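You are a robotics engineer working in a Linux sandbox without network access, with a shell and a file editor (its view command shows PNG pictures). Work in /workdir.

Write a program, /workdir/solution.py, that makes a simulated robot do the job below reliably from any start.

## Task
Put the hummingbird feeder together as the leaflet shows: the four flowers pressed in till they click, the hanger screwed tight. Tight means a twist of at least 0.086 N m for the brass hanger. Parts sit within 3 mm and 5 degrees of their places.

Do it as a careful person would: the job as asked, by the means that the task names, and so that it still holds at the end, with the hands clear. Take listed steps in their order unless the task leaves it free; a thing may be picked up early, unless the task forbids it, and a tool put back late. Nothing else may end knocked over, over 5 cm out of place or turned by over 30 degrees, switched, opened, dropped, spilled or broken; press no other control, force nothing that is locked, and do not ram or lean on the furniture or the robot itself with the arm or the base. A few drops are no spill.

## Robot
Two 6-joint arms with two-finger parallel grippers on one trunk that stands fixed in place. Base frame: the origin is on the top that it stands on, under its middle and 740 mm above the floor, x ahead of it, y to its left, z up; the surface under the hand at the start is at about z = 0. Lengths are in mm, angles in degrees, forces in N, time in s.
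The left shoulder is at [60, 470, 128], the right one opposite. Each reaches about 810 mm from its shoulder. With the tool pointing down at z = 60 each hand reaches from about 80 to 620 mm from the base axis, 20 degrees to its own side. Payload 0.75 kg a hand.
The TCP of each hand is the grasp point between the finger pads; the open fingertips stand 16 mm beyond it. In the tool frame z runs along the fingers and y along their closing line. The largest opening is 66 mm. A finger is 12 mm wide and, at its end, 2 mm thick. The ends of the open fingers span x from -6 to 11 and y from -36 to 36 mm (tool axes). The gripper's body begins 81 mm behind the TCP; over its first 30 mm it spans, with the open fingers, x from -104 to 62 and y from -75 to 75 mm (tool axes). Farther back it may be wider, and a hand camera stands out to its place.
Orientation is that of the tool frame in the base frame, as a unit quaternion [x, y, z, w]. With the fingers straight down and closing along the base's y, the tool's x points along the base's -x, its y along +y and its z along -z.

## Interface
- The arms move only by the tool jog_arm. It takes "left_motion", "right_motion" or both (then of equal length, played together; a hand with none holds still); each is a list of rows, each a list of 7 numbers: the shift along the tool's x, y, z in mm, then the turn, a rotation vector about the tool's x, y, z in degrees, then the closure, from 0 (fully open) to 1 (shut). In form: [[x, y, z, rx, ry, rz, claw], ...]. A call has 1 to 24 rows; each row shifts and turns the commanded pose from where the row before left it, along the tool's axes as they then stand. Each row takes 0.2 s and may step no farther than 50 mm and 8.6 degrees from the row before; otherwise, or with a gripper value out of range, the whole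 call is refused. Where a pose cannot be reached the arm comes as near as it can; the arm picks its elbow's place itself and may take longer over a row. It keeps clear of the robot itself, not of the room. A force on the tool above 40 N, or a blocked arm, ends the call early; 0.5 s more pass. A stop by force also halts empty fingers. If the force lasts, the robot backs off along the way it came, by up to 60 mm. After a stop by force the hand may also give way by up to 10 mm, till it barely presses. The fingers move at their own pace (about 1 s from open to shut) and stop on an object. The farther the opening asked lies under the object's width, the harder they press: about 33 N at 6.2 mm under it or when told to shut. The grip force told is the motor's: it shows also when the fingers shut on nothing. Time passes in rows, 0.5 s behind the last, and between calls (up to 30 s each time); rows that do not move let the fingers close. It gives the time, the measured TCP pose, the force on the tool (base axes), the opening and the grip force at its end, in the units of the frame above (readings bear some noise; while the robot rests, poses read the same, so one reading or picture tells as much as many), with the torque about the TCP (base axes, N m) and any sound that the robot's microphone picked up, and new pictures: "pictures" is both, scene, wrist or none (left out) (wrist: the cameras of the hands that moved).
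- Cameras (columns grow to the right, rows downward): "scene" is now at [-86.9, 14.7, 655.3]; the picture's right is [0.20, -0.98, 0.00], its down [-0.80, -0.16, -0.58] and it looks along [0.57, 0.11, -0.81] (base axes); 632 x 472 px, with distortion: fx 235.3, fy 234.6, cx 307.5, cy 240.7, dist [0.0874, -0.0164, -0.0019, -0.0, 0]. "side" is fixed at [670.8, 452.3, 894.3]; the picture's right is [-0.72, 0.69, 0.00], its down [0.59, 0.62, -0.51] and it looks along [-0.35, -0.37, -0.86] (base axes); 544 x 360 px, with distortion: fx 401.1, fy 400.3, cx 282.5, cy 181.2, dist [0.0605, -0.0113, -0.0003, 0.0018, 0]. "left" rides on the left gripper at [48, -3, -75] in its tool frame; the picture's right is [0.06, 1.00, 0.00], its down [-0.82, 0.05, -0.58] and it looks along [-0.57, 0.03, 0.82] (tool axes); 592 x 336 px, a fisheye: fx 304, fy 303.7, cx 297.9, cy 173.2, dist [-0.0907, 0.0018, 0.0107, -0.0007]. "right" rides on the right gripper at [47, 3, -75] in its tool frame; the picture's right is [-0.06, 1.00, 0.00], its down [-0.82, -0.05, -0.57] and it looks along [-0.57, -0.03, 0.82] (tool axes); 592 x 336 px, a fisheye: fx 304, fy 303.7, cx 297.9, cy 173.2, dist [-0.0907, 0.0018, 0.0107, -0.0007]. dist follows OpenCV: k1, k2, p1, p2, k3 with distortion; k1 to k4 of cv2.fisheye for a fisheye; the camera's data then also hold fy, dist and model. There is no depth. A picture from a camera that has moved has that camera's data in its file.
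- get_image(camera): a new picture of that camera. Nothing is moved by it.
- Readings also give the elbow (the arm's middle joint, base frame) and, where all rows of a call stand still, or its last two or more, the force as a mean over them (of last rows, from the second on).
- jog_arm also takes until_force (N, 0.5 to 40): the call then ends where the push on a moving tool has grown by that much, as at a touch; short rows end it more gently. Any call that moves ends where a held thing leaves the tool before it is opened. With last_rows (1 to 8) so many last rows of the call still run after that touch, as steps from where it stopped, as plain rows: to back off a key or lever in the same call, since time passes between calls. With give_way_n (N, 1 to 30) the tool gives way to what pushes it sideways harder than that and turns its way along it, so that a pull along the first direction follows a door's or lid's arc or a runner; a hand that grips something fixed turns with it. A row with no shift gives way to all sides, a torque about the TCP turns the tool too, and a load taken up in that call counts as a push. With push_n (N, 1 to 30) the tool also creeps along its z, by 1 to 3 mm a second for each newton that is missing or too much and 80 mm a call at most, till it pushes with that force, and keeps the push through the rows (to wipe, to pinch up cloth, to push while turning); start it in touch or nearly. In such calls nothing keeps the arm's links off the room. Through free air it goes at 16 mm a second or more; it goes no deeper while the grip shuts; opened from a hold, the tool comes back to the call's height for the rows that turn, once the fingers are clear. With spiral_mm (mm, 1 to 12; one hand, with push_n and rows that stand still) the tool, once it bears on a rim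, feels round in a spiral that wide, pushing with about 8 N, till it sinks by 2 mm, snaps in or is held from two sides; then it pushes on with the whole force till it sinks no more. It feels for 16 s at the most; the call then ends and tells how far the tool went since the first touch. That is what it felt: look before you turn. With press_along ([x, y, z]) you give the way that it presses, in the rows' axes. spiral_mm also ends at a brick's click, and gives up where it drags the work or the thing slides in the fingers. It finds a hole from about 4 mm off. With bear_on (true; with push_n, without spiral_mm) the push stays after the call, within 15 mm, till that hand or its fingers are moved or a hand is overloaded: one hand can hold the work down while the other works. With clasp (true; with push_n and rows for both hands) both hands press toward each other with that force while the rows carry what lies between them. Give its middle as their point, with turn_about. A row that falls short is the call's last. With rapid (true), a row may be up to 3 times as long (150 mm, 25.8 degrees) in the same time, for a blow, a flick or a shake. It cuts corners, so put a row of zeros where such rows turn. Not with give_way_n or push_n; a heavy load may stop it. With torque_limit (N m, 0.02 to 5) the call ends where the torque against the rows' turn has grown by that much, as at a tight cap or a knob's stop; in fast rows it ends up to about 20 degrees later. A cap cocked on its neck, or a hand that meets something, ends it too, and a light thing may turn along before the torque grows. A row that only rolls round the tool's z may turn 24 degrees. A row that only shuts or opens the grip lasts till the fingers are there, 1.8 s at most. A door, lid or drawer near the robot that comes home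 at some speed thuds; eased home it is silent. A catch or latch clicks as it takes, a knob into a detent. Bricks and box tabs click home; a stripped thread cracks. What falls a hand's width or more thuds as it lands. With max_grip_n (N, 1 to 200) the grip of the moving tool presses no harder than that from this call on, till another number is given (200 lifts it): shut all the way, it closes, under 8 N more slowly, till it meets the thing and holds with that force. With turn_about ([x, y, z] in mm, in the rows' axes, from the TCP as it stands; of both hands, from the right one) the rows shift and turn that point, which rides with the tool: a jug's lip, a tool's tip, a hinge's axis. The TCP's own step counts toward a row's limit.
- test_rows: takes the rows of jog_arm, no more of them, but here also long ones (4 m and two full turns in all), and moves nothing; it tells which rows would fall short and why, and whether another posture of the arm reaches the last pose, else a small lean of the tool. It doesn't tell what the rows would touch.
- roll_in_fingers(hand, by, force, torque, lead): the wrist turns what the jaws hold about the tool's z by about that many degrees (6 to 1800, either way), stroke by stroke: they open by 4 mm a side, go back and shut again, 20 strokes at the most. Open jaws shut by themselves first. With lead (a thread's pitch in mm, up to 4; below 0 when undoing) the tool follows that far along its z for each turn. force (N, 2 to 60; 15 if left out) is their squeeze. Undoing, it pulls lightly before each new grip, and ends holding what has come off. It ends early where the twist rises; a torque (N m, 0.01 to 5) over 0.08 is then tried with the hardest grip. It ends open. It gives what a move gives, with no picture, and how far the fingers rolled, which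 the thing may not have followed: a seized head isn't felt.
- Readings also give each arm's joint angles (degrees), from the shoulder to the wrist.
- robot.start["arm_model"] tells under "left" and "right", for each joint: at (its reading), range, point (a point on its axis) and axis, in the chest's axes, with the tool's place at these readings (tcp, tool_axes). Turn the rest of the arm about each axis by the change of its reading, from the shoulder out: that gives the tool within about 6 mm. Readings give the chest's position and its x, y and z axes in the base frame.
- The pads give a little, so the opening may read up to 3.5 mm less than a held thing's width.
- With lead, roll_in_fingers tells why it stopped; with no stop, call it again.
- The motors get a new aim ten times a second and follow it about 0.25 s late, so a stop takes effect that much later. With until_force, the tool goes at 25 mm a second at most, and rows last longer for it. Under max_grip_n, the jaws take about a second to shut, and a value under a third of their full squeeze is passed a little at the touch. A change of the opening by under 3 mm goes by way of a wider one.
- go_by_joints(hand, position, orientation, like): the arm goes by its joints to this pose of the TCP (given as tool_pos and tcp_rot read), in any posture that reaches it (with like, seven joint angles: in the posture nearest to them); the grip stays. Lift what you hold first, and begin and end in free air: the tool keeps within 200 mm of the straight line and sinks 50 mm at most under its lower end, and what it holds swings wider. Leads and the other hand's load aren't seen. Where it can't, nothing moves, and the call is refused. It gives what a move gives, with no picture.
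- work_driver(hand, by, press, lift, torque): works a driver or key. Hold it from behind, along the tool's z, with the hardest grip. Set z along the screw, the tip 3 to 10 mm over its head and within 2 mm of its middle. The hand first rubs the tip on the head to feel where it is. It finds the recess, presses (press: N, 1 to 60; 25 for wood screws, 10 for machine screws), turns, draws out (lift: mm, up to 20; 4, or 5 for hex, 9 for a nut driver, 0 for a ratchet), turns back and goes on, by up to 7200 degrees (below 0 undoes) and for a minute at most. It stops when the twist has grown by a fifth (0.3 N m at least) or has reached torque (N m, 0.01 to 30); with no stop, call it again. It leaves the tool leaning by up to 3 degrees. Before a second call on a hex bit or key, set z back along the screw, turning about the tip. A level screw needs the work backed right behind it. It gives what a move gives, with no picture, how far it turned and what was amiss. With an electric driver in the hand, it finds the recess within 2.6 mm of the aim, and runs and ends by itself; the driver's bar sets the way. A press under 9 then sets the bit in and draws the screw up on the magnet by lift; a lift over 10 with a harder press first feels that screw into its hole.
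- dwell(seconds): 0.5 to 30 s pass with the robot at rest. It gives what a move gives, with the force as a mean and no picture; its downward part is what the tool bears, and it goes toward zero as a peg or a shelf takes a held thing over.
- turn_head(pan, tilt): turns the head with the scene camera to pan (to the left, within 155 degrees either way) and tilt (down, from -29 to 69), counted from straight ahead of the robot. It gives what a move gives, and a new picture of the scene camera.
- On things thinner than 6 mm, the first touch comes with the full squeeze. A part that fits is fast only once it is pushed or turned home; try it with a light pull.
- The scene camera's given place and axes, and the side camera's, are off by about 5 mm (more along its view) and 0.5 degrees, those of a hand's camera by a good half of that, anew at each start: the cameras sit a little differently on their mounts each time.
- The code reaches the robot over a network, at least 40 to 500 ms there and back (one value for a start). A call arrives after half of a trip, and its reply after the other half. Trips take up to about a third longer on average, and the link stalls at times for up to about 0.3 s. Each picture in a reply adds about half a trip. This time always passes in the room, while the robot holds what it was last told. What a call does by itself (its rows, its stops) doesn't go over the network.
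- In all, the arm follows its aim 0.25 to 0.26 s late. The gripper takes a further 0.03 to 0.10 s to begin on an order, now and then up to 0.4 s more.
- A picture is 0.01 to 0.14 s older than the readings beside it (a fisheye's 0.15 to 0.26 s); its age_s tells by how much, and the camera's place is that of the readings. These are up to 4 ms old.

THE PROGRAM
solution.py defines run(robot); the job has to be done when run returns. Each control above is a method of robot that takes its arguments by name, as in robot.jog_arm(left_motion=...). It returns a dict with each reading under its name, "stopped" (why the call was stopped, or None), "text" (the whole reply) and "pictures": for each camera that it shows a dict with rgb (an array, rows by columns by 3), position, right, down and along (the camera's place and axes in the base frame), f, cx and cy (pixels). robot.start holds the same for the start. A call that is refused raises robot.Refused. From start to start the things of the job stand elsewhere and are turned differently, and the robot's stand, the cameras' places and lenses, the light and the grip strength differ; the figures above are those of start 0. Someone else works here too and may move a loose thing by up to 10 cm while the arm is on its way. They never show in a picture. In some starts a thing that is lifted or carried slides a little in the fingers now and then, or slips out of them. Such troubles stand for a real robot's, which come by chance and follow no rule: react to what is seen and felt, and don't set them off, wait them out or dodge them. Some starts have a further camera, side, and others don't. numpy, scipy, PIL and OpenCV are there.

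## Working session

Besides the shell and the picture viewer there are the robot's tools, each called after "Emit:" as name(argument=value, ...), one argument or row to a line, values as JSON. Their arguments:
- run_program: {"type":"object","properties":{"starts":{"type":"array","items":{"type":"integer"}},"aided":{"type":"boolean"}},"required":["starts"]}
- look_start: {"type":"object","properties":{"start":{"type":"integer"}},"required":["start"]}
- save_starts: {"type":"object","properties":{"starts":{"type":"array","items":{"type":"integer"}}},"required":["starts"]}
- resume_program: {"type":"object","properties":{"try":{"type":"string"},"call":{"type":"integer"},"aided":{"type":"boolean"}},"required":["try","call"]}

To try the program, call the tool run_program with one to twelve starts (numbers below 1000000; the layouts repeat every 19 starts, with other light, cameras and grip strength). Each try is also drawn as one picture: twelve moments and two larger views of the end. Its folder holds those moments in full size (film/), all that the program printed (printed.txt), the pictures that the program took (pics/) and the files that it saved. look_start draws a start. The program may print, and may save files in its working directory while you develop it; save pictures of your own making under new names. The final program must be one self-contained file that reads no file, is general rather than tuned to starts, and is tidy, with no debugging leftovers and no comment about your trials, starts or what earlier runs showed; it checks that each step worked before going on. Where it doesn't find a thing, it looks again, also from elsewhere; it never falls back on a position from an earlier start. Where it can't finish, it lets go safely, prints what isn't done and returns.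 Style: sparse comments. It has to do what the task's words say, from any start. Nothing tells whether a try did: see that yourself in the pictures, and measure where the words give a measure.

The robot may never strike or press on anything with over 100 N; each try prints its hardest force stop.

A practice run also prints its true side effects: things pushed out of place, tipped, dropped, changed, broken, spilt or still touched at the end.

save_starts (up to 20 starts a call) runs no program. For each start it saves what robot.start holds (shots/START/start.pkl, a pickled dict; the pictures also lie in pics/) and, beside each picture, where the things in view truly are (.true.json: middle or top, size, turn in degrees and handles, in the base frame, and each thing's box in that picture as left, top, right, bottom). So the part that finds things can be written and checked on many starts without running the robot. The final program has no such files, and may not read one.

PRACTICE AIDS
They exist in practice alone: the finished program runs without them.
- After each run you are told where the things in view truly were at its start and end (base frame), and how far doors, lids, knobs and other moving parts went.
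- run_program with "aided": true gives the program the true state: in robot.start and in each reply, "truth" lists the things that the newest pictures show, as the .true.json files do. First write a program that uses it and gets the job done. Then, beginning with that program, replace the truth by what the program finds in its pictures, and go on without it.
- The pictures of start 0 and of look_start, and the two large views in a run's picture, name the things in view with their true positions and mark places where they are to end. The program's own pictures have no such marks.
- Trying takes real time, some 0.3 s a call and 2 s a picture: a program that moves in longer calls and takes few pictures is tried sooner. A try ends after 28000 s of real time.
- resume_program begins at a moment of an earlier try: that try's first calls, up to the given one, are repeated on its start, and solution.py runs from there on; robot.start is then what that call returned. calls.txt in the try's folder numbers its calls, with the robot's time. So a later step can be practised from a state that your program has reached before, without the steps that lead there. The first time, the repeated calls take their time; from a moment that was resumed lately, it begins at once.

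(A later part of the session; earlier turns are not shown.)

Emit:
run_program(
  starts=[3117,3118,3119,3120,3121,3122,3123,3124,3125,3126,3127,3128],
)

```text
start 3117: the program ran to its end; ended at 650 s after 443 calls; force stops 0; side effects: none; picture: runs/032_start3117/film.png
truly, at the start (base frame, mm): feeder basin middle [351.0, 80.0, 39.0], turned -38.0 degrees; feeder cover middle [306.0, 442.0, 14.0], turned -125.0 degrees; ant guard cup middle [132.0, 141.0, 11.0], turned 136.0 degrees; brass hanger middle [245.0, -99.0, 42.0], turned -54.0 degrees; feeder flower middle [479.0, -273.0, 12.0], turned 165.0 degrees; feeder flower middle [534.0, -28.0, 12.0], turned -167.0 degrees; feeder flower middle [241.0, -183.0, 12.0], turned -17.0 degrees; feeder flower middle [500.0, -217.0, 12.0], turned 159.0 degrees; drying board middle [370.0, -180.0, 14.0], turned -90.0 degrees; feeder leaflet middle [641.0, 309.0, 133.0], turned -86.0 degrees
truly, at the end (base frame, mm): feeder basin middle [213.0, -1.0, 39.0], turned -76.0 degrees; feeder cover middle [213.0, -2.0, 34.0], turned 163.0 degrees; ant guard cup middle [213.0, -2.0, 59.0], turned 138.0 degrees; brass hanger middle [213.0, -1.0, 111.0], turned -150.0 degrees; feeder flower middle [227.0, 44.0, 35.0], turned -154.0 degrees; feeder flower middle [199.0, -48.0, 35.0], turned 161.0 degrees; feeder flower middle [259.0, -16.0, 35.0], turned -55.0 degrees; feeder flower middle [167.0, 12.0, 35.0], turned 135.0 degrees; drying board middle [370.0, -180.0, 14.0], turned -90.0 degrees; feeder leaflet middle [641.0, 309.0, 133.0], turned -86.0 degrees
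The cover is in, seen 0.6 mm from its place.
The flower is in, seen 1.3 mm from its place.
The flower is in, seen 0.6 mm from its place.
The flower is in, seen 0.8 mm from its place.
The flower is in, seen 1.2 mm from its place.
The ant guard cup is in, seen 0.4 mm from its place.
The hanger is in, seen 2.1 mm from its place.
The feeder is put together.

start 3118: the program ran to its end; ended at 970 s after 519 calls; force stops 0; side effects: none; picture: runs/032_start3118/film.png
truly, at the start (base frame, mm): feeder basin middle [402.0, 85.0, 39.0], turned -21.0 degrees; feeder cover middle [413.0, 483.0, 14.0], turned 17.0 degrees; ant guard cup middle [376.0, 285.0, 11.0], turned -107.0 degrees; brass hanger middle [400.0, -278.0, 58.0], turned 50.0 degrees; feeder flower middle [248.0, -258.0, 12.0], turned -168.0 degrees; feeder flower middle [496.0, -118.0, 12.0], turned 142.0 degrees; feeder flower middle [253.0, -342.0, 12.0], turned 149.0 degrees; feeder flower middle [211.0, -93.0, 12.0], turned 151.0 degrees; drying board middle [370.0, -180.0, 14.0], turned -90.0 degrees; feeder leaflet middle [675.0, 286.0, 133.0], turned -93.0 degrees
truly, at the end (base frame, mm): feeder basin middle [223.0, 12.0, 39.0], turned -61.0 degrees; feeder cover middle [224.0, 13.0, 34.0], turned -60.0 degrees; ant guard cup middle [224.0, 12.0, 59.0], turned 171.0 degrees; brass hanger middle [223.0, 12.0, 111.0], turned 32.0 degrees; feeder flower middle [266.0, 37.0, 35.0], turned -60.0 degrees; feeder flower middle [248.0, -29.0, 35.0], turned -169.0 degrees; feeder flower middle [200.0, 54.0, 35.0], turned 3.0 degrees; feeder flower middle [182.0, -11.0, 35.0], turned 119.0 degrees; drying board middle [370.0, -180.0, 14.0], turned -90.0 degrees;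 feeder leaflet middle [675.0, 286.0, 133.0], turned -93.0 degrees
The cover is in, seen 0.8 mm from its place.
The flower is in, seen 0.5 mm from its place.
The flower is in, seen 0.8 mm from its place.
The flower is in, seen 0.6 mm from its place.
Setback: the flower is not where it was
The flower is in, seen 0.4 mm from its place.
The ant guard cup is in, seen 1.5 mm from its place.
The hanger is in, seen 0.3 mm from its place.
The feeder is put together.

start 3119: the program ran to its end; ended at 771 s after 510 calls; force stops 0; side effects: none; picture: runs/032_start3119/film.png
truly, at the start (base frame, mm): feeder basin middle [412.0, 108.0, 39.0], turned 106.0 degrees; feeder cover middle [366.0, 336.0, 14.0], turned -11.0 degrees; ant guard cup middle [229.0, 131.0, 11.0], turned -50.0 degrees; brass hanger middle [492.0, -130.0, 58.0], turned -130.0 degrees; feeder flower middle [176.0, -215.0, 12.0], turned -58.0 degrees; feeder flower middle [481.0, -51.0, 12.0], turned 12.0 degrees; feeder flower middle [196.0, 10.0, 12.0], turned 7.0 degrees; feeder flower middle [249.0, 30.0, 12.0], turned -80.0 degrees; drying board middle [429.0, -213.0, 14.0], turned -111.0 degrees; feeder leaflet middle [679.0, 279.0, 133.0], turned -86.0 degrees
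truly, at the end (base frame, mm): feeder basin middle [223.0, -35.0, 39.0], turned 30.0 degrees; feeder cover middle [223.0, -35.0, 34.0], turned -85.0 degrees; ant guard cup middle [223.0, -35.0, 59.0], turned -53.0 degrees; brass hanger middle [223.0, -35.0, 111.0], turned -147.0 degrees; feeder flower middle [219.0, 13.0, 35.0], turned -25.0 degrees; feeder flower middle [175.0, -39.0, 35.0], turned 66.0 degrees; feeder flower middle [271.0, -31.0, 35.0], turned -85.0 degrees; feeder flower middle [227.0, -83.0, 35.0], turned 83.0 degrees; drying board middle [429.0, -213.0, 14.0], turned -111.0 degrees; feeder leaflet middle [679.0, 279.0, 133.0], turned -86.0 degrees
The cover is in, seen 0.2 mm from its place.
The flower is in, seen 0.7 mm from its place.
Setback: the flower is not where it was
The flower is in, seen 0.2 mm from its place.
The flower is in, seen 0.6 mm from its place.
The flower is in, seen 0.9 mm from its place.
The ant guard cup is in, seen 0.3 mm from its place.
The hanger is in, seen 0.7 mm from its place.
The feeder is put together.

start 3120: the program ran to its end; ended at 654 s after 454 calls; force stops 0; side effects: none; picture: runs/032_start3120/film.png
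truly, at the start (base frame, mm): feeder basin middle [379.0, 40.0, 39.0], turned -40.0 degrees; feeder cover middle [366.0, 303.0, 14.0], turned -106.0 degrees; ant guard cup middle [195.0, 213.0, 11.0], turned -179.0 degrees; brass hanger middle [321.0, -431.0, 7.0], turned -8.0 degrees; feeder flower middle [200.0, -162.0, 12.0], turned 3.0 degrees; feeder flower middle [488.0, -372.0, 12.0], turned -152.0 degrees; feeder flower middle [174.0, -216.0, 12.0], turned -8.0 degrees; feeder flower middle [458.0, -152.0, 12.0], turned 34.0 degrees; drying board middle [351.0, -271.0, 14.0], turned -89.0 degrees; feeder leaflet middle [709.0, 126.0, 133.0], turned -89.0 degrees
truly, at the end (base frame, mm): feeder basin middle [235.0, -12.0, 39.0], turned -80.0 degrees; feeder cover middle [236.0, -12.0, 34.0], turned -174.0 degrees; ant guard cup middle [236.0, -11.0, 59.0], turned 159.0 degrees; brass hanger middle [235.0, -12.0, 111.0], turned 28.0 degrees; feeder flower middle [188.0, -17.0, 35.0], turned -16.0 degrees; feeder flower middle [231.0, 36.0, 35.0], turned -97.0 degrees; feeder flower middle [284.0, -7.0, 35.0], turned -32.0 degrees; feeder flower middle [241.0, -60.0, 35.0], turned -110.0 degrees; drying board middle [351.0, -271.0, 14.0], turned -89.0 degrees
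The cover is in, seen 0.8 mm from its place.
The flower is in, seen 0.3 mm from its place.
The flower is in, seen 0.4 mm from its place.
Setback: the flower is not where it was
The flower is in, seen 1.0 mm from its place.
The flower is in, seen 0.4 mm from its place.
The ant guard cup is in, seen 0.7 mm from its place.
The hanger is in, seen 0.7 mm from its place.
The feeder is put together.

start 3121: the program ran to its end; ended at 654 s after 428 calls; force stops 0; side effects: none; picture: runs/032_start3121/film.png
truly, at the start (base frame, mm): feeder basin middle [372.0, 87.0, 39.0], turned 138.0 degrees; feeder cover middle [456.0, 388.0, 14.0], turned -61.0 degrees; ant guard cup middle [256.0, 344.0, 11.0], turned 160.0 degrees; brass hanger middle [382.0, -141.0, 58.0], turned 88.0 degrees; feeder flower middle [460.0, -356.0, 12.0], turned -163.0 degrees; feeder flower middle [238.0, -177.0, 12.0], turned 126.0 degrees; feeder flower middle [503.0, -161.0, 12.0], turned 90.0 degrees; feeder flower middle [499.0, -267.0, 12.0], turned -137.0 degrees; drying board middle [352.0, -197.0, 14.0], turned -95.0 degrees; feeder leaflet middle [692.0, 228.0, 133.0], turned -94.0 degrees
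truly, at the end (base frame, mm): feeder basin middle [223.0, -9.0, 39.0], turned 100.0 degrees; feeder cover middle [223.0, -10.0, 34.0], turned -170.0 degrees; ant guard cup middle [223.0, -10.0, 59.0], turned 68.0 degrees; brass hanger middle [223.0, -9.0, 111.0], turned 31.0 degrees; feeder flower middle [215.0, 37.0, 35.0], turned -110.0 degrees; feeder flower middle [271.0, -2.0, 35.0], turned -1.0 degrees; feeder flower middle [176.0, -18.0, 35.0], turned 131.0 degrees; feeder flower middle [231.0, -57.0, 35.0], turned -108.0 degrees; drying board middle [352.0, -197.0, 14.0], turned -95.0 degrees
The cover is in, seen 1.2 mm from its place.
The flower is in, seen 1.1 mm from its place.
The flower is in, seen 0.8 mm from its place.
The flower is in, seen 0.4 mm from its place.
The flower is in, seen 0.9 mm from its place.
The ant guard cup is in, seen 0.5 mm from its place.
The hanger is in, seen 0.8 mm from its place.
The feeder is put together.

start 3122: the program ran to its end; ended at 594 s after 412 calls; force stops 0; side effects: none; picture: runs/032_start3122/film.png
truly, at the start (base frame, mm): feeder basin middle [402.0, -95.0, 39.0], turned 88.0 degrees; feeder cover middle [380.0, 143.0, 14.0], turned 132.0 degrees; ant guard cup middle [154.0, 179.0, 11.0], turned 168.0 degrees; brass hanger middle [209.0, -300.0, 42.0], turned 160.0 degrees; feeder flower middle [211.0, -140.0, 12.0], turned 142.0 degrees; feeder flower middle [481.0, -364.0, 12.0], turned -77.0 degrees; feeder flower middle [262.0, -198.0, 12.0], turned -69.0 degrees; feeder flower middle [428.0, -288.0, 12.0], turned -46.0 degrees; drying board middle [320.0, -330.0, 14.0], turned -90.0 degrees; feeder leaflet middle [618.0, -67.0, 133.0], turned -92.0 degrees
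truly, at the end (base frame, mm): feeder basin middle [222.0, -6.0, 39.0], turned 90.0 degrees; feeder cover middle [222.0, -6.0, 34.0], turned 91.0 degrees; ant guard cup middle [222.0, -6.0, 59.0], turned -161.0 degrees; brass hanger middle [222.0, -6.0, 111.0], turned -147.0 degrees; feeder flower middle [223.0, -54.0, 35.0], turned 121.0 degrees; feeder flower middle [174.0, -7.0, 35.0], turned 7.0 degrees; feeder flower middle [270.0, -5.0, 35.0], turned -126.0 degrees; feeder flower middle [221.0, 42.0, 35.0], turned 55.0 degrees; drying board middle [320.0, -330.0, 14.0], turned -90.0 degrees
The cover is in, seen 0.6 mm from its place.
The flower is in, seen 1.0 mm from its place.
The flower is in, seen 0.9 mm from its place.
The flower is in, seen 1.1 mm from its place.
The flower is in, seen 0.8 mm from its place.
The ant guard cup is in, seen 1.8 mm from its place.
The hanger is in, seen 0.5 mm from its place.
The feeder is put together.

start 3123: the program ran to its end; ended at 728 s after 439 calls; force stops 0; side effects: none; picture: runs/032_start3123/film.png
truly, at the start (base frame, mm): feeder basin middle [218.0, 49.0, 39.0], turned -102.0 degrees; feeder cover middle [316.0, 280.0, 14.0], turned -101.0 degrees; ant guard cup middle [143.0, 259.0, 11.0], turned 160.0 degrees; brass hanger middle [237.0, -204.0, 58.0], turned 92.0 degrees; feeder flower middle [547.0, -119.0, 12.0], turned 24.0 degrees; feeder flower middle [409.0, -61.0, 12.0], turned 84.0 degrees; feeder flower middle [240.0, -125.0, 12.0], turned 91.0 degrees; feeder flower middle [384.0, 0.0, 12.0], turned 168.0 degrees; drying board middle [283.0, -272.0, 14.0], turned -90.0 degrees; feeder leaflet middle [584.0, 268.0, 133.0], turned -86.0 degrees
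truly, at the end (base frame, mm): feeder basin middle [228.0, -10.0, 39.0], turned -132.0 degrees; feeder cover middle [229.0, -10.0, 34.0], turned -130.0 degrees; ant guard cup middle [229.0, -10.0, 59.0], turned 143.0 degrees; brass hanger middle [228.0, -10.0, 111.0], turned 32.0 degrees; feeder flower middle [192.0, 20.0, 35.0], turned -9.0 degrees; feeder flower middle [265.0, -41.0, 35.0], turned 126.0 degrees; feeder flower middle [198.0, -47.0, 35.0], turned 113.0 degrees; feeder flower middle [259.0, 26.0, 35.0], turned 159.0 degrees; drying board middle [283.0, -272.0, 14.0], turned -90.0 degrees; feeder leaflet middle [584.0, 268.0, 133.0], turned -86.0 degrees
The cover is in, seen 0.6 mm from its place.
The flower is in, seen 1.3 mm from its place.
The flower is in, seen 0.5 mm from its place.
The flower is in, seen 0.9 mm from its place.
The flower is in, seen 0.3 mm from its place.
The ant guard cup is in, seen 0.3 mm from its place.
The hanger is in, seen 0.8 mm from its place.
The feeder is put together.

start 3124: the program ran to its end; ended at 626 s after 480 calls; force stops 0; side effects: none; picture: runs/032_start3124/film.png
truly, at the start (base frame, mm): feeder basin middle [444.0, 166.0, 39.0], turned -71.0 degrees; feeder cover middle [345.0, 431.0, 14.0], turned -59.0 degrees; ant guard cup middle [204.0, 234.0, 11.0], turned -2.0 degrees; brass hanger middle [411.0, -219.0, 58.0], turned 21.0 degrees; feeder flower middle [389.0, 11.0, 12.0], turned 12.0 degrees; feeder flower middle [128.0, -64.0, 12.0], turned -155.0 degrees; feeder flower middle [373.0, -383.0, 12.0], turned -146.0 degrees; feeder flower middle [530.0, -27.0, 12.0], turned 88.0 degrees; drying board middle [370.0, -180.0, 14.0], turned -90.0 degrees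; feeder leaflet middle [704.0, 168.0, 133.0], turned -85.0 degrees
truly, at the end (base frame, mm): feeder basin middle [235.0, -9.0, 39.0], turned -134.0 degrees; feeder cover middle [236.0, -9.0, 34.0], turned -135.0 degrees; ant guard cup middle [236.0, -9.0, 59.0], turned -39.0 degrees; brass hanger middle [235.0, -9.0, 111.0], turned 32.0 degrees; feeder flower middle [270.0, -42.0, 35.0], turned 5.0 degrees; feeder flower middle [202.0, 25.0, 35.0], turned -122.0 degrees; feeder flower middle [270.0, 25.0, 35.0], turned -120.0 degrees; feeder flower middle [203.0, -43.0, 35.0], turned 89.0 degrees; drying board middle [370.0, -180.0, 14.0], turned -90.0 degrees
The cover is in, seen 0.7 mm from its place.
The flower is in, seen 0.6 mm from its place.
The flower is in, seen 0.9 mm from its place.
The flower is in, seen 1.6 mm from its place.
The flower is in, seen 0.9 mm from its place.
The ant guard cup is in, seen 0.2 mm from its place.
The hanger is in, seen 0.5 mm from its place.
The feeder is put together.

start 3125: the program ran to its end; ended at 552 s after 382 calls; force stops 0; side effects: none; picture: runs/032_start3125/film.png
truly, at the start (base frame, mm): feeder basin middle [391.0, 4.0, 39.0], turned 167.0 degrees; feeder cover middle [192.0, 300.0, 14.0], turned 137.0 degrees; ant guard cup middle [224.0, 36.0, 11.0], turned 179.0 degrees; brass hanger middle [490.0, -255.0, 42.0], turned -160.0 degrees; feeder flower middle [362.0, -145.0, 12.0], turned 90.0 degrees; feeder flower middle [214.0, -115.0, 12.0], turned -31.0 degrees; feeder flower middle [150.0, -229.0, 12.0], turned -36.0 degrees; feeder flower middle [480.0, -183.0, 12.0], turned 129.0 degrees; drying board middle [370.0, -280.0, 14.0], turned -90.0 degrees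; feeder leaflet middle [702.0, 88.0, 133.0], turned -88.0 degrees
truly, at the end (base frame, mm): feeder basin middle [339.0, -30.0, 39.0], turned 154.0 degrees; feeder cover middle [338.0, -30.0, 34.0], turned 123.0 degrees; ant guard cup middle [339.0, -30.0, 59.0], turned 116.0 degrees; brass hanger middle [339.0, -30.0, 111.0], turned -158.0 degrees; feeder flower middle [365.0, -70.0, 35.0], turned 81.0 degrees; feeder flower middle [298.0, -56.0, 35.0], turned -28.0 degrees; feeder flower middle [312.0, 10.0, 35.0], turned -16.0 degrees; feeder flower middle [378.0, -4.0, 35.0], turned -146.0 degrees; drying board middle [370.0, -280.0, 14.0], turned -90.0 degrees
The cover is in, seen 0.8 mm from its place.
The flower is in, seen 1.4 mm from its place.
The flower is in, seen 1.1 mm from its place.
The flower is in, seen 0.4 mm from its place.
The flower is in, seen 1.5 mm from its place.
The ant guard cup is in, seen 1.3 mm from its place.
The hanger is in, seen 0.5 mm from its place.
The feeder is put together.

start 3126: the program ran to its end; ended at 744 s after 448 calls; force stops 0; side effects: none; picture: runs/032_start3126/film.png
truly, at the start (base frame, mm): feeder basin middle [364.0, 141.0, 39.0], turned 79.0 degrees; feeder cover middle [356.0, 435.0, 14.0], turned 165.0 degrees; ant guard cup middle [107.0, 106.0, 11.0], turned -176.0 degrees; brass hanger middle [265.0, -272.0, 42.0], turned 140.0 degrees; feeder flower middle [466.0, -219.0, 12.0], turned -164.0 degrees; feeder flower middle [279.0, -37.0, 12.0], turned -86.0 degrees; feeder flower middle [491.0, -26.0, 12.0], turned 52.0 degrees; feeder flower middle [291.0, -66.0, 11.0], turned 11.0 degrees; drying board middle [370.0, -180.0, 14.0], turned -90.0 degrees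; feeder leaflet middle [679.0, 297.0, 133.0], turned -88.0 degrees
truly, at the end (base frame, mm): feeder basin middle [227.0, 14.0, 39.0], turned 38.0 degrees; feeder cover middle [227.0, 14.0, 34.0], turned 98.0 degrees; ant guard cup middle [226.0, 14.0, 59.0], turned -160.0 degrees; brass hanger middle [227.0, 14.0, 111.0], turned -143.0 degrees; feeder flower middle [234.0, -33.0, 35.0], turned -115.0 degrees; feeder flower middle [221.0, 62.0, 35.0], turned -130.0 degrees; feeder flower middle [180.0, 8.0, 35.0], turned 146.0 degrees; feeder flower middle [275.0, 21.0, 35.0], turned 85.0 degrees; drying board middle [369.0, -181.0, 14.0], turned -89.0 degrees; feeder leaflet middle [679.0, 297.0, 133.0], turned -88.0 degrees
The cover is in, seen 1.0 mm from its place.
The flower is in, seen 0.5 mm from its place.
Setback: the flower is not where it was
The flower is in, seen 1.7 mm from its place.
The flower is in, seen 1.4 mm from its place.
The flower is in, seen 0.7 mm from its place.
The ant guard cup is in, seen 1.1 mm from its place.
The hanger is in, seen 0.3 mm from its place.
The feeder is put together.

start 3127: the program ran to its end; ended at 648 s after 445 calls; force stops 0; side effects: none; picture: runs/032_start3127/film.png
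truly, at the start (base frame, mm): feeder basin middle [433.0, 145.0, 39.0], turned 83.0 degrees; feeder cover middle [390.0, 398.0, 14.0], turned -159.0 degrees; ant guard cup middle [156.0, 196.0, 11.0], turned 71.0 degrees; brass hanger middle [485.0, -234.0, 58.0], turned -126.0 degrees; feeder flower middle [266.0, -10.0, 12.0], turned -16.0 degrees; feeder flower middle [353.0, -30.0, 12.0], turned -146.0 degrees; feeder flower middle [265.0, -308.0, 12.0], turned 59.0 degrees; feeder flower middle [174.0, -168.0, 12.0], turned -87.0 degrees; drying board middle [431.0, -217.0, 14.0], turned -99.0 degrees; feeder leaflet middle [705.0, 127.0, 133.0], turned -92.0 degrees
truly, at the end (base frame, mm): feeder basin middle [232.0, -14.0, 39.0], turned 19.0 degrees; feeder cover middle [232.0, -14.0, 34.0], turned 108.0 degrees; ant guard cup middle [232.0, -14.0, 59.0], turned 32.0 degrees; brass hanger middle [232.0, -14.0, 111.0], turned -145.0 degrees; feeder flower middle [247.0, -60.0, 35.0], turned -22.0 degrees; feeder flower middle [278.0, 1.0, 35.0], turned -110.0 degrees; feeder flower middle [217.0, 31.0, 35.0], turned 96.0 degrees; feeder flower middle [187.0, -30.0, 35.0], turned -95.0 degrees; drying board middle [431.0, -217.0, 14.0], turned -99.0 degrees
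The cover is in, seen 0.3 mm from its place.
The flower is in, seen 0.9 mm from its place.
The flower is in, seen 1.2 mm from its place.
The flower is in, seen 0.8 mm from its place.
The flower is in, seen 0.9 mm from its place.
The ant guard cup is in, seen 0.6 mm from its place.
The hanger is in, seen 1.0 mm from its place.
The feeder is put together.

start 3128: the program ran to its end; ended at 630 s after 422 calls; force stops 0; side effects: none; picture: runs/032_start3128/film.png
truly, at the start (base frame, mm): feeder basin middle [188.0, 85.0, 39.0], turned -94.0 degrees; feeder cover middle [296.0, 356.0, 14.0], turned 4.0 degrees; ant guard cup middle [158.0, 284.0, 11.0], turned -44.0 degrees; brass hanger middle [189.0, -114.0, 58.0], turned -100.0 degrees; feeder flower middle [305.0, -188.0, 12.0], turned 166.0 degrees; feeder flower middle [423.0, -194.0, 12.0], turned -106.0 degrees; feeder flower middle [356.0, 9.0, 12.0], turned 140.0 degrees; feeder flower middle [137.0, -300.0, 12.0], turned -11.0 degrees; feeder leaflet middle [532.0, 138.0, 133.0], turned -88.0 degrees; drying board middle [188.0, -184.0, 14.0], turned -92.0 degrees
truly, at the end (base frame, mm): feeder basin middle [211.0, 16.0, 39.0], turned -122.0 degrees; feeder cover middle [210.0, 16.0, 34.0], turned -32.0 degrees; ant guard cup middle [210.0, 16.0, 59.0], turned -65.0 degrees; brass hanger middle [211.0, 16.0, 111.0], turned -148.0 degrees; feeder flower middle [184.0, -24.0, 35.0], turned 148.0 degrees; feeder flower middle [169.0, 42.0, 35.0], turned -83.0 degrees; feeder flower middle [236.0, 57.0, 35.0], turned 163.0 degrees; feeder flower middle [251.0, -10.0, 35.0], turned 1.0 degrees; drying board middle [188.0, -184.0, 14.0], turned -92.0 degrees;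 feeder leaflet middle [532.0, 138.0, 133.0], turned -88.0 degrees
The cover is in, seen 0.5 mm from its place.
The flower is in, seen 0.8 mm from its place.
The flower is in, seen 0.7 mm from its place.
The flower is in, seen 0.9 mm from its place.
The flower is in, seen 0.5 mm from its place.
The ant guard cup is in, seen 0.7 mm from its place.
The hanger is in, seen 0.4 mm from its place.
The feeder is put together.
```

```bash
cd /workdir; cmp solution.py old/solution_031.py; python3 -c "
import random; random.seed(5); s=[random.randrange(100000,999999) for _ in range(12)]; print(s,[x%19 for x in s])"; du -sh runs; df -h . | tail -1
```

```text
[753159, 367853, 877820, 475951, 933820, 823985, 982388, 875839, 783704, 655787, 130414, 981168] [18, 13, 1, 1, 8, 12, 12, 15, 11, 2, 17, 8]
7.9G	runs
/dev/vda        252G  9.9G   72G  13% /
```

Emit:
run_program(
  starts=[41201,77318,120455,208763,315002,402119,517730,604881,713346,820507,905214,987650],
)

```text
start 41201: the program ran to its end; ended at 670 s after 421 calls; force stops 0; side effects: none; picture: runs/033_start41201/film.png
truly, at the start (base frame, mm): feeder basin middle [391.0, 4.0, 39.0], turned 167.0 degrees; feeder cover middle [192.0, 300.0, 14.0], turned 137.0 degrees; ant guard cup middle [224.0, 36.0, 11.0], turned 179.0 degrees; brass hanger middle [490.0, -255.0, 42.0], turned -160.0 degrees; feeder flower middle [362.0, -145.0, 12.0], turned 90.0 degrees; feeder flower middle [214.0, -115.0, 12.0], turned -31.0 degrees; feeder flower middle [150.0, -229.0, 12.0], turned -36.0 degrees; feeder flower middle [480.0, -183.0, 12.0], turned 129.0 degrees; drying board middle [370.0, -280.0, 14.0], turned -90.0 degrees; feeder leaflet middle [702.0, 88.0, 133.0], turned -88.0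 degrees
truly, at the end (base frame, mm): feeder basin middle [207.0, -105.0, 39.0], turned 158.0 degrees; feeder cover middle [207.0, -105.0, 34.0], turned 129.0 degrees; ant guard cup middle [207.0, -105.0, 59.0], turned 177.0 degrees; brass hanger middle [207.0, -105.0, 111.0], turned -155.0 degrees; feeder flower middle [237.0, -142.0, 35.0], turned 108.0 degrees; feeder flower middle [169.0, -135.0, 35.0], turned -29.0 degrees; feeder flower middle [177.0, -67.0, 35.0], turned -8.0 degrees; feeder flower middle [244.0, -75.0, 35.0], turned -142.0 degrees; drying board middle [370.0, -280.0, 14.0], turned -90.0 degrees
The cover is in, seen 0.7 mm from its place.
The flower is in, seen 1.3 mm from its place.
The flower is in, seen 1.0 mm from its place.
The flower is in, seen 0.6 mm from its place.
The flower is in, seen 0.7 mm from its place.
The ant guard cup is in, seen 1.0 mm from its place.
The hanger is in, seen 0.4 mm from its place.
The feeder is put together.

start 77318: the program ran to its end; ended at 628 s after 399 calls; force stops 0; side effects: none; picture: runs/033_start77318/film.png
truly, at the start (base frame, mm): feeder basin middle [218.0, 49.0, 39.0], turned -102.0 degrees; feeder cover middle [316.0, 280.0, 14.0], turned -101.0 degrees; ant guard cup middle [143.0, 259.0, 11.0], turned 160.0 degrees; brass hanger middle [237.0, -204.0, 58.0], turned 92.0 degrees; feeder flower middle [547.0, -119.0, 12.0], turned 24.0 degrees; feeder flower middle [409.0, -61.0, 12.0], turned 84.0 degrees; feeder flower middle [240.0, -125.0, 12.0], turned 91.0 degrees; feeder flower middle [384.0, 0.0, 12.0], turned 168.0 degrees; feeder leaflet middle [584.0, 268.0, 133.0], turned -86.0 degrees; drying board middle [283.0, -272.0, 14.0], turned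 -90.0 degrees
truly, at the end (base frame, mm): feeder basin middle [225.0, -3.0, 39.0], turned -119.0 degrees; feeder cover middle [226.0, -4.0, 34.0], turned -149.0 degrees; ant guard cup middle [225.0, -3.0, 59.0], turned 121.0 degrees; brass hanger middle [225.0, -3.0, 111.0], turned 33.0 degrees; feeder flower middle [267.0, 21.0, 35.0], turned 37.0 degrees; feeder flower middle [251.0, -45.0, 35.0], turned 110.0 degrees; feeder flower middle [185.0, -29.0, 35.0], turned 107.0 degrees; feeder flower middle [201.0, 37.0, 35.0], turned 137.0 degrees; drying board middle [283.0, -272.0, 14.0], turned -90.0 degrees; feeder leaflet middle [584.0, 268.0, 133.0], turned -86.0 degrees
The cover is in, seen 0.4 mm from its place.
The flower is in, seen 0.7 mm from its place.
The flower is in, seen 0.6 mm from its place.
The flower is in, seen 1.3 mm from its place.
The flower is in, seen 0.5 mm from its place.
The ant guard cup is in, seen 1.8 mm from its place.
The hanger is in, seen 0.5 mm from its place.
The feeder is put together.

start 120455: the program ran to its end; ended at 611 s after 420 calls; force stops 0; side effects: none; picture: runs/033_start120455/film.png
truly, at the start (base frame, mm): feeder basin middle [391.0, 139.0, 39.0], turned -47.0 degrees; feeder cover middle [333.0, 458.0, 14.0], turned 11.0 degrees; ant guard cup middle [107.0, 206.0, 11.0], turned 146.0 degrees; brass hanger middle [277.0, -41.0, 42.0], turned 111.0 degrees; feeder flower middle [522.0, -113.0, 12.0], turned 160.0 degrees; feeder flower middle [480.0, -291.0, 12.0], turned -19.0 degrees; feeder flower middle [552.0, -35.0, 12.0], turned -150.0 degrees; feeder flower middle [536.0, -268.0, 12.0], turned 14.0 degrees; drying board middle [370.0, -180.0, 14.0], turned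 -90.0 degrees; feeder leaflet middle [707.0, 174.0, 133.0], turned -96.0 degrees
truly, at the end (base frame, mm): feeder basin middle [206.0, 79.0, 39.0], turned -90.0 degrees; feeder cover middle [206.0, 79.0, 34.0], turned -90.0 degrees; ant guard cup middle [206.0, 79.0, 59.0], turned 180.0 degrees; brass hanger middle [206.0, 79.0, 111.0], turned 64.0 degrees; feeder flower middle [158.0, 80.0, 35.0], turned 151.0 degrees; feeder flower middle [254.0, 79.0, 35.0], turned 103.0 degrees; feeder flower middle [206.0, 31.0, 35.0], turned -153.0 degrees; feeder flower middle [207.0, 127.0, 35.0], turned 63.0 degrees; drying board middle [370.0, -180.0, 14.0], turned -90.0 degrees
The cover is in, seen 1.0 mm from its place.
The flower is in, seen 0.6 mm from its place.
The flower is in, seen 0.5 mm from its place.
Setback: the flower is not where it was
The flower is in, seen 1.3 mm from its place.
The flower is in, seen 0.7 mm from its place.
The ant guard cup is in, seen 1.9 mm from its place.
The hanger is in, seen 0.8 mm from its place.
The feeder is put together.

start 208763: the program ran to its end; ended at 751 s after 514 calls; force stops 0; side effects: none; picture: runs/033_start208763/film.png
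truly, at the start (base frame, mm): feeder basin middle [364.0, 141.0, 39.0], turned 79.0 degrees; feeder cover middle [356.0, 435.0, 14.0], turned 165.0 degrees; ant guard cup middle [107.0, 106.0, 11.0], turned -176.0 degrees; brass hanger middle [265.0, -272.0, 42.0], turned 140.0 degrees; feeder flower middle [466.0, -219.0, 12.0], turned -164.0 degrees; feeder flower middle [279.0, -37.0, 12.0], turned -86.0 degrees; feeder flower middle [491.0, -27.0, 12.0], turned 52.0 degrees; feeder flower middle [291.0, -66.0, 11.0], turned 11.0 degrees; drying board middle [370.0, -180.0, 14.0], turned -90.0 degrees; feeder leaflet middle [679.0, 297.0, 133.0], turned -88.0 degrees
truly, at the end (base frame, mm): feeder basin middle [207.0, 5.0, 39.0], turned 82.0 degrees; feeder cover middle [206.0, 5.0, 34.0], turned 172.0 degrees; ant guard cup middle [207.0, 6.0, 59.0], turned 175.0 degrees; brass hanger middle [207.0, 5.0, 111.0], turned -142.0 degrees; feeder flower middle [158.0, 12.0, 35.0], turned -129.0 degrees; feeder flower middle [199.0, -42.0, 35.0], turned -88.0 degrees; feeder flower middle [213.0, 53.0, 35.0], turned -18.0 degrees; feeder flower middle [254.0, -1.0, 35.0], turned 96.0 degrees; drying board middle [370.0, -180.0, 14.0], turned -90.0 degrees; feeder leaflet middle [679.0, 297.0, 133.0], turned -88.0 degrees
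The cover is in, seen 0.9 mm from its place.
The flower is in, seen 0.8 mm from its place.
Setback: the flower is not where it was
Setback: the flower is not where it was
The flower is in, seen 0.9 mm from its place.
The flower is in, seen 0.5 mm from its place.
The flower is in, seen 0.7 mm from its place.
The ant guard cup is in, seen 1.6 mm from its place.
The hanger is in, seen 0.8 mm from its place.
The feeder is put together.

start 315002: the program ran to its end; ended at 761 s after 430 calls; force stops 0; side effects: none; picture: runs/033_start315002/film.png
truly, at the start (base frame, mm): feeder basin middle [351.0, 80.0, 39.0], turned -38.0 degrees; feeder cover middle [306.0, 442.0, 14.0], turned -125.0 degrees; ant guard cup middle [132.0, 141.0, 11.0], turned 136.0 degrees; brass hanger middle [245.0, -99.0, 42.0], turned -54.0 degrees; feeder flower middle [479.0, -273.0, 12.0], turned 165.0 degrees; feeder flower middle [534.0, -28.0, 12.0], turned -167.0 degrees; feeder flower middle [241.0, -183.0, 12.0], turned -17.0 degrees; feeder flower middle [499.0, -217.0, 12.0], turned 159.0 degrees; drying board middle [370.0, -180.0, 14.0], turned -90.0 degrees; feeder leaflet middle [641.0, 309.0, 133.0], turned -86.0 degrees
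truly, at the end (base frame, mm): feeder basin middle [216.0, 13.0, 39.0], turned -78.0 degrees; feeder cover middle [215.0, 13.0, 34.0], turned 164.0 degrees; ant guard cup middle [216.0, 14.0, 59.0], turned 136.0 degrees; brass hanger middle [216.0, 13.0, 111.0], turned -151.0 degrees; feeder flower middle [169.0, 27.0, 35.0], turned 131.0 degrees; feeder flower middle [202.0, -33.0, 35.0], turned 162.0 degrees; feeder flower middle [261.0, 0.0, 35.0], turned -55.0 degrees; feeder flower middle [229.0, 59.0, 35.0], turned 146.0 degrees; drying board middle [370.0, -180.0, 14.0], turned -90.0 degrees; feeder leaflet middle [641.0, 309.0, 133.0], turned -86.0 degrees
The cover is in, seen 0.8 mm from its place.
The flower is in, seen 1.5 mm from its place.
The flower is in, seen 0.9 mm from its place.
Setback: the flower is not where it was
The flower is in, seen 1.5 mm from its place.
The flower is in, seen 0.6 mm from its place.
The ant guard cup is in, seen 1.0 mm from its place.
The hanger is in, seen 1.0 mm from its place.
The feeder is put together.

start 402119: the program ran to its end; ended at 739 s after 498 calls; force stops 0; side effects: none; picture: runs/033_start402119/film.png
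truly, at the start (base frame, mm): feeder basin middle [412.0, 108.0, 39.0], turned 106.0 degrees; feeder cover middle [366.0, 336.0, 14.0], turned -11.0 degrees; ant guard cup middle [229.0, 131.0, 11.0], turned -50.0 degrees; brass hanger middle [492.0, -130.0, 58.0], turned -130.0 degrees; feeder flower middle [176.0, -215.0, 12.0], turned -58.0 degrees; feeder flower middle [481.0, -51.0, 12.0], turned 12.0 degrees; feeder flower middle [196.0, 10.0, 12.0], turned 7.0 degrees; feeder flower middle [249.0, 30.0, 12.0], turned -80.0 degrees; drying board middle [429.0, -213.0, 14.0], turned -112.0 degrees; feeder leaflet middle [679.0, 279.0, 133.0], turned -86.0 degrees
truly, at the end (base frame, mm): feeder basin middle [234.0, -48.0, 39.0], turned 83.0 degrees; feeder cover middle [234.0, -48.0, 34.0], turned -36.0 degrees; ant guard cup middle [234.0, -48.0, 59.0], turned -66.0 degrees; brass hanger middle [234.0, -48.0, 111.0], turned -149.0 degrees; feeder flower middle [273.0, -76.0, 35.0], turned -35.0 degrees; feeder flower middle [195.0, -20.0, 35.0], turned -82.0 degrees; feeder flower middle [262.0, -9.0, 35.0], turned -31.0 degrees; feeder flower middle [206.0, -87.0, 35.0], turned -103.0 degrees; drying board middle [429.0, -213.0, 14.0], turned -112.0 degrees; feeder leaflet middle [679.0, 279.0, 133.0], turned -86.0 degrees
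The cover is in, seen 0.6 mm from its place.
The flower is in, seen 0.9 mm from its place.
The flower is in, seen 1.7 mm from its place.
The flower is in, seen 0.6 mm from its place.
Setback: the flower is not where it was
The flower is in, seen 0.8 mm from its place.
The ant guard cup is in, seen 1.0 mm from its place.
The hanger is in, seen 0.6 mm from its place.
The feeder is put together.

start 517730: the program ran to its end; ended at 681 s after 417 calls; force stops 0; side effects: none; picture: runs/033_start517730/film.png
truly, at the start (base frame, mm): feeder basin middle [269.0, -67.0, 39.0], turned 87.0 degrees; feeder cover middle [311.0, 308.0, 14.0], turned 20.0 degrees; ant guard cup middle [34.0, 245.0, 11.0], turned 120.0 degrees; brass hanger middle [86.0, -261.0, 42.0], turned -109.0 degrees; feeder flower middle [290.0, -525.0, 12.0], turned 124.0 degrees; feeder flower middle [364.0, -371.0, 12.0], turned -20.0 degrees; feeder flower middle [127.0, -329.0, 12.0], turned 104.0 degrees; feeder flower middle [420.0, -307.0, 12.0], turned -126.0 degrees; drying board middle [220.0, -330.0, 14.0], turned -90.0 degrees; feeder leaflet middle [503.0, -45.0, 133.0], turned -84.0 degrees; canning jar middle [570.0, 800.0, 59.0], turned -101.0 degrees
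truly, at the end (base frame, mm): feeder basin middle [197.0, -114.0, 39.0], turned 84.0 degrees; feeder cover middle [198.0, -115.0, 34.0], turned 54.0 degrees; ant guard cup middle [198.0, -114.0, 59.0], turned 135.0 degrees; brass hanger middle [197.0, -114.0, 111.0], turned -154.0 degrees; feeder flower middle [159.0, -87.0, 35.0], turned 145.0 degrees; feeder flower middle [237.0, -143.0, 35.0], turned -16.0 degrees; feeder flower middle [170.0, -154.0, 35.0], turned 116.0 degrees; feeder flower middle [226.0, -76.0, 35.0], turned 47.0 degrees; drying board middle [220.0, -330.0, 14.0], turned -90.0 degrees
Setback: the cover is not where it was
The cover is in, seen 0.1 mm from its place.
Setback: the right arm stopped: out of reach
The flower is in, seen 1.1 mm from its place.
The flower is in, seen 0.8 mm from its place.
The flower is in, seen 0.5 mm from its place.
The flower is in, seen 0.8 mm from its place.
Setback: no clear way for the left arm
The ant guard cup is in, seen 1.0 mm from its place.
The hanger is in, seen 0.3 mm from its place.
The feeder is put together.

start 604881: the program ran to its end; ended at 696 s after 496 calls; force stops 0; side effects: none; picture: runs/033_start604881/film.png
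truly, at the start (base frame, mm): feeder basin middle [270.0, 27.0, 39.0], turned -166.0 degrees; feeder cover middle [366.0, 266.0, 14.0], turned 25.0 degrees; ant guard cup middle [195.0, 350.0, 11.0], turned -38.0 degrees; brass hanger middle [204.0, -259.0, 7.0], turned 124.0 degrees; feeder flower middle [521.0, -314.0, 12.0], turned -24.0 degrees; feeder flower middle [114.0, -92.0, 12.0], turned -85.0 degrees; feeder flower middle [504.0, -111.0, 12.0], turned -17.0 degrees; feeder flower middle [383.0, -393.0, 12.0], turned -28.0 degrees; drying board middle [320.0, -230.0, 14.0], turned -90.0 degrees; feeder leaflet middle [666.0, 159.0, 133.0], turned -91.0 degrees
truly, at the end (base frame, mm): feeder basin middle [237.0, -19.0, 39.0], turned 162.0 degrees; feeder cover middle [238.0, -19.0, 34.0], turned -47.0 degrees; ant guard cup middle [238.0, -19.0, 59.0], turned -90.0 degrees; brass hanger middle [237.0, -19.0, 111.0], turned -153.0 degrees; feeder flower middle [205.0, 16.0, 35.0], turned 65.0 degrees; feeder flower middle [202.0, -52.0, 35.0], turned -84.0 degrees; feeder flower middle [273.0, 13.0, 35.0], turned 3.0 degrees; feeder flower middle [270.0, -55.0, 35.0], turned 47.0 degrees; drying board middle [320.0, -230.0, 14.0], turned -90.0 degrees
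The cover is in, seen 1.0 mm from its place.
The flower is in, seen 0.8 mm from its place.
The flower is in, seen 0.4 mm from its place.
The flower is in, seen 0.5 mm from its place.
The flower is in, seen 0.7 mm from its place.
The ant guard cup is in, seen 0.4 mm from its place.
The hanger is in, seen 0.5 mm from its place.
The feeder is put together.

start 713346: the program ran to its end; ended at 769 s after 449 calls; force stops 0; side effects: none; picture: runs/033_start713346/film.png
truly, at the start (base frame, mm): feeder basin middle [364.0, 141.0, 39.0], turned 79.0 degrees; feeder cover middle [356.0, 435.0, 14.0], turned 165.0 degrees; ant guard cup middle [107.0, 106.0, 11.0], turned -176.0 degrees; brass hanger middle [265.0, -272.0, 42.0], turned 140.0 degrees; feeder flower middle [466.0, -219.0, 12.0], turned -164.0 degrees; feeder flower middle [279.0, -37.0, 12.0], turned -86.0 degrees; feeder flower middle [491.0, -27.0, 12.0], turned 52.0 degrees; feeder flower middle [291.0, -66.0, 11.0], turned 11.0 degrees; drying board middle [370.0, -180.0, 14.0], turned -90.0 degrees; feeder leaflet middle [679.0, 297.0, 133.0], turned -88.0 degrees
truly, at the end (base frame, mm): feeder basin middle [210.0, -23.0, 39.0], turned 34.0 degrees; feeder cover middle [210.0, -23.0, 34.0], turned 119.0 degrees; ant guard cup middle [210.0, -23.0, 59.0], turned 161.0 degrees; brass hanger middle [210.0, -23.0, 111.0], turned -144.0 degrees; feeder flower middle [187.0, 19.0, 35.0], turned -74.0 degrees; feeder flower middle [168.0, -46.0, 35.0], turned -136.0 degrees; feeder flower middle [233.0, -65.0, 35.0], turned 82.0 degrees; feeder flower middle [252.0, 0.0, 35.0], turned 79.0 degrees; drying board middle [370.0, -180.0, 14.0], turned -90.0 degrees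; feeder leaflet middle [679.0, 297.0, 133.0], turned -88.0 degrees
The cover is in, seen 0.7 mm from its place.
The flower is in, seen 0.7 mm from its place.
The flower is in, seen 1.1 mm from its place.
The flower is in, seen 0.4 mm from its place.
The flower is in, seen 1.2 mm from its place.
The ant guard cup is in, seen 0.7 mm from its place.
The hanger is in, seen 0.5 mm from its place.
The feeder is put together.

start 820507: the program ran to its end; ended at 673 s after 471 calls; force stops 0; side effects: none; picture: runs/033_start820507/film.png
truly, at the start (base frame, mm): feeder basin middle [433.0, 145.0, 39.0], turned 83.0 degrees; feeder cover middle [390.0, 398.0, 14.0], turned -159.0 degrees; ant guard cup middle [156.0, 196.0, 11.0], turned 71.0 degrees; brass hanger middle [485.0, -234.0, 58.0], turned -126.0 degrees; feeder flower middle [266.0, -10.0, 12.0], turned -16.0 degrees; feeder flower middle [353.0, -30.0, 12.0], turned -146.0 degrees; feeder flower middle [265.0, -308.0, 12.0], turned 59.0 degrees; feeder flower middle [174.0, -168.0, 12.0], turned -87.0 degrees; drying board middle [431.0, -217.0, 14.0], turned -99.0 degrees; feeder leaflet middle [705.0, 127.0, 133.0], turned -92.0 degrees
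truly, at the end (base frame, mm): feeder basin middle [224.0, -3.0, 39.0], turned 9.0 degrees; feeder cover middle [225.0, -3.0, 34.0], turned 101.0 degrees; ant guard cup middle [225.0, -3.0, 59.0], turned 107.0 degrees; brass hanger middle [224.0, -3.0, 111.0], turned -151.0 degrees; feeder flower middle [234.0, -50.0, 35.0], turned 31.0 degrees; feeder flower middle [272.0, 6.0, 35.0], turned -112.0 degrees; feeder flower middle [178.0, -12.0, 35.0], turned 73.0 degrees; feeder flower middle [216.0, 44.0, 35.0], turned -56.0 degrees; drying board middle [431.0, -217.0, 14.0], turned -99.0 degrees
The cover is in, seen 1.0 mm from its place.
The flower is in, seen 0.8 mm from its place.
The flower is in, seen 1.5 mm from its place.
The flower is in, seen 0.5 mm from its place.
The flower is in, seen 0.5 mm from its place.
The ant guard cup is in, seen 0.9 mm from its place.
Setback: the hanger is not to be seen
The hanger is in, seen 0.8 mm from its place.
The feeder is put together.

start 905214: the program ran to its end; ended at 752 s after 478 calls; force stops 0; side effects: none; picture: runs/033_start905214/film.png
truly, at the start (base frame, mm): feeder basin middle [270.0, 27.0, 39.0], turned -166.0 degrees; feeder cover middle [366.0, 266.0, 14.0], turned 25.0 degrees; ant guard cup middle [195.0, 350.0, 11.0], turned -38.0 degrees; brass hanger middle [204.0, -259.0, 7.0], turned 124.0 degrees; feeder flower middle [521.0, -314.0, 12.0], turned -24.0 degrees; feeder flower middle [114.0, -92.0, 12.0], turned -85.0 degrees; feeder flower middle [504.0, -111.0, 12.0], turned -17.0 degrees; feeder flower middle [383.0, -393.0, 12.0], turned -28.0 degrees; drying board middle [320.0, -230.0, 14.0], turned -90.0 degrees; feeder leaflet middle [666.0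, 159.0, 133.0], turned -91.0 degrees
truly, at the end (base frame, mm): feeder basin middle [237.0, -24.0, 39.0], turned 161.0 degrees; feeder cover middle [237.0, -25.0, 34.0], turned -17.0 degrees; ant guard cup middle [237.0, -25.0, 59.0], turned -62.0 degrees; brass hanger middle [237.0, -24.0, 111.0], turned -154.0 degrees; feeder flower middle [191.0, -11.0, 35.0], turned -13.0 degrees; feeder flower middle [223.0, -71.0, 35.0], turned -85.0 degrees; feeder flower middle [251.0, 21.0, 35.0], turned 2.0 degrees; feeder flower middle [283.0, -40.0, 35.0], turned -34.0 degrees; drying board middle [320.0, -230.0, 14.0], turned -90.0 degrees
The cover is in, seen 0.9 mm from its place.
The flower is in, seen 0.6 mm from its place.
The flower is in, seen 0.8 mm from its place.
The flower is in, seen 0.2 mm from its place.
The flower is in, seen 0.6 mm from its place.
The ant guard cup is in, seen 0.9 mm from its place.
The hanger is in, seen 1.1 mm from its place.
The feeder is put together.

start 987650: the program ran to its end; ended at 649 s after 440 calls; force stops 0; side effects: none; picture: runs/033_start987650/film.png
truly, at the start (base frame, mm): feeder basin middle [433.0, 145.0, 39.0], turned 83.0 degrees; feeder cover middle [390.0, 398.0, 14.0], turned -159.0 degrees; ant guard cup middle [156.0, 196.0, 11.0], turned 71.0 degrees; brass hanger middle [485.0, -234.0, 58.0], turned -126.0 degrees; feeder flower middle [266.0, -10.0, 12.0], turned -16.0 degrees; feeder flower middle [353.0, -30.0, 12.0], turned -146.0 degrees; feeder flower middle [265.0, -308.0, 12.0], turned 59.0 degrees; feeder flower middle [174.0, -168.0, 12.0], turned -87.0 degrees; drying board middle [431.0, -217.0, 14.0], turned -99.0 degrees; feeder leaflet middle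 [705.0, 127.0, 133.0], turned -92.0 degrees
truly, at the end (base frame, mm): feeder basin middle [233.0, -10.0, 39.0], turned -2.0 degrees; feeder cover middle [233.0, -10.0, 34.0], turned 81.0 degrees; ant guard cup middle [233.0, -10.0, 59.0], turned 54.0 degrees; brass hanger middle [233.0, -10.0, 111.0], turned -150.0 degrees; feeder flower middle [226.0, -57.0, 35.0], turned 29.0 degrees; feeder flower middle [281.0, -18.0, 35.0], turned -128.0 degrees; feeder flower middle [186.0, -2.0, 35.0], turned 47.0 degrees; feeder flower middle [241.0, 38.0, 35.0], turned -69.0 degrees; drying board middle [431.0, -217.0, 14.0], turned -99.0 degrees
The cover is in, seen 0.6 mm from its place.
The flower is in, seen 1.0 mm from its place.
The flower is in, seen 0.7 mm from its place.
The flower is in, seen 0.5 mm from its place.
The flower is in, seen 1.0 mm from its place.
The ant guard cup is in, seen 1.1 mm from its place.
The hanger is in, seen 0.7 mm from its place.
The feeder is put together.
```

```bash
cd /workdir; ls runs/033_start820507/pics/*.png | xargs -n1 basename | tail -42 | tr '\n' ' '; echo; awk '{print $1,$2,$4}' runs/033_start820507/calls.txt | sed -n 300,375p | tr '\n' ';'
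```

```text
327_left.png 328_right.png 333_left.png 334_right.png 340_left.png 341_right.png 345_scene.png 347_right.png 349_right.png 351_right.png 355_right.png 358_right.png 359_left.png 364_scene.png 365_right.png 368_right.png 369_left.png 371_right.png 372_left.png 374_right.png 375_left.png 378_right.png 379_left.png 384_right.png 385_left.png 388_right.png 389_left.png 391_right.png 392_left.png 397_right.png 398_left.png 409_right.png 422_right.png 434_right.png 445_right.png 459_right.png 471_right.png 483_right.png 498_right.png 508_right.png 511_right.png 512_left.png 
300 412.5 jog_arm;301 413.9 jog_arm;302 415.4 jog_arm;303 416.8 jog_arm;304 419.0 jog_arm;305 419.1 get_image;306 419.3 get_image;307 423.3 jog_arm;308 428.0 jog_arm;309 429.1 turn_head;310 432.4 jog_arm;311 432.5 get_image;312 434.5 jog_arm;313 434.6 get_image;314 436.4 jog_arm;315 436.5 get_image;316 438.2 jog_arm;317 439.6 jog_arm;318 441.3 jog_arm;319 441.4 get_image;320 445.2 jog_arm;321 450.0 jog_arm;322 450.1 get_image;323 450.4 get_image;324 452.3 jog_arm;325 457.0 jog_arm;326 461.5 jog_arm;327 462.6 turn_head;328 463.0 get_image;329 467.7 jog_arm;330 471.8 jog_arm;331 471.9 get_image;332 472.1 get_image;333 474.0 jog_arm;334 474.1 get_image;335 474.3 get_image;336 476.1 jog_arm;337 476.2 get_image;338 476.4 get_image;339 477.9 jog_arm;340 479.1 jog_arm;341 479.3 get_image;342 479.5 get_image;343 481.0 jog_arm;344 482.2 jog_arm;345 483.4 jog_arm;346 485.3 jog_arm;347 485.4 get_image;348 485.6 get_image;349 487.1 jog_arm;350 487.2 get_image;351 487.4 get_image;352 488.9 jog_arm;353 489.1 get_image;354 489.2 get_image;355 490.8 jog_arm;356 492.0 jog_arm;357 493.3 jog_arm;358 495.1 jog_arm;359 495.2 get_image;360 495.4 get_image;361 499.2 jog_arm;362 501.0 jog_arm;363 502.6 jog_arm;364 504.3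 jog_arm;365 505.9 jog_arm;366 507.3 jog_arm;367 508.8 jog_arm;368 510.2 jog_arm;369 513.2 jog_arm;370 513.3 get_image;371 514.9 jog_arm;372 516.1 jog_arm;373 517.5 jog_arm;374 519.3 jog_arm;375 521.0 jog_arm;
```

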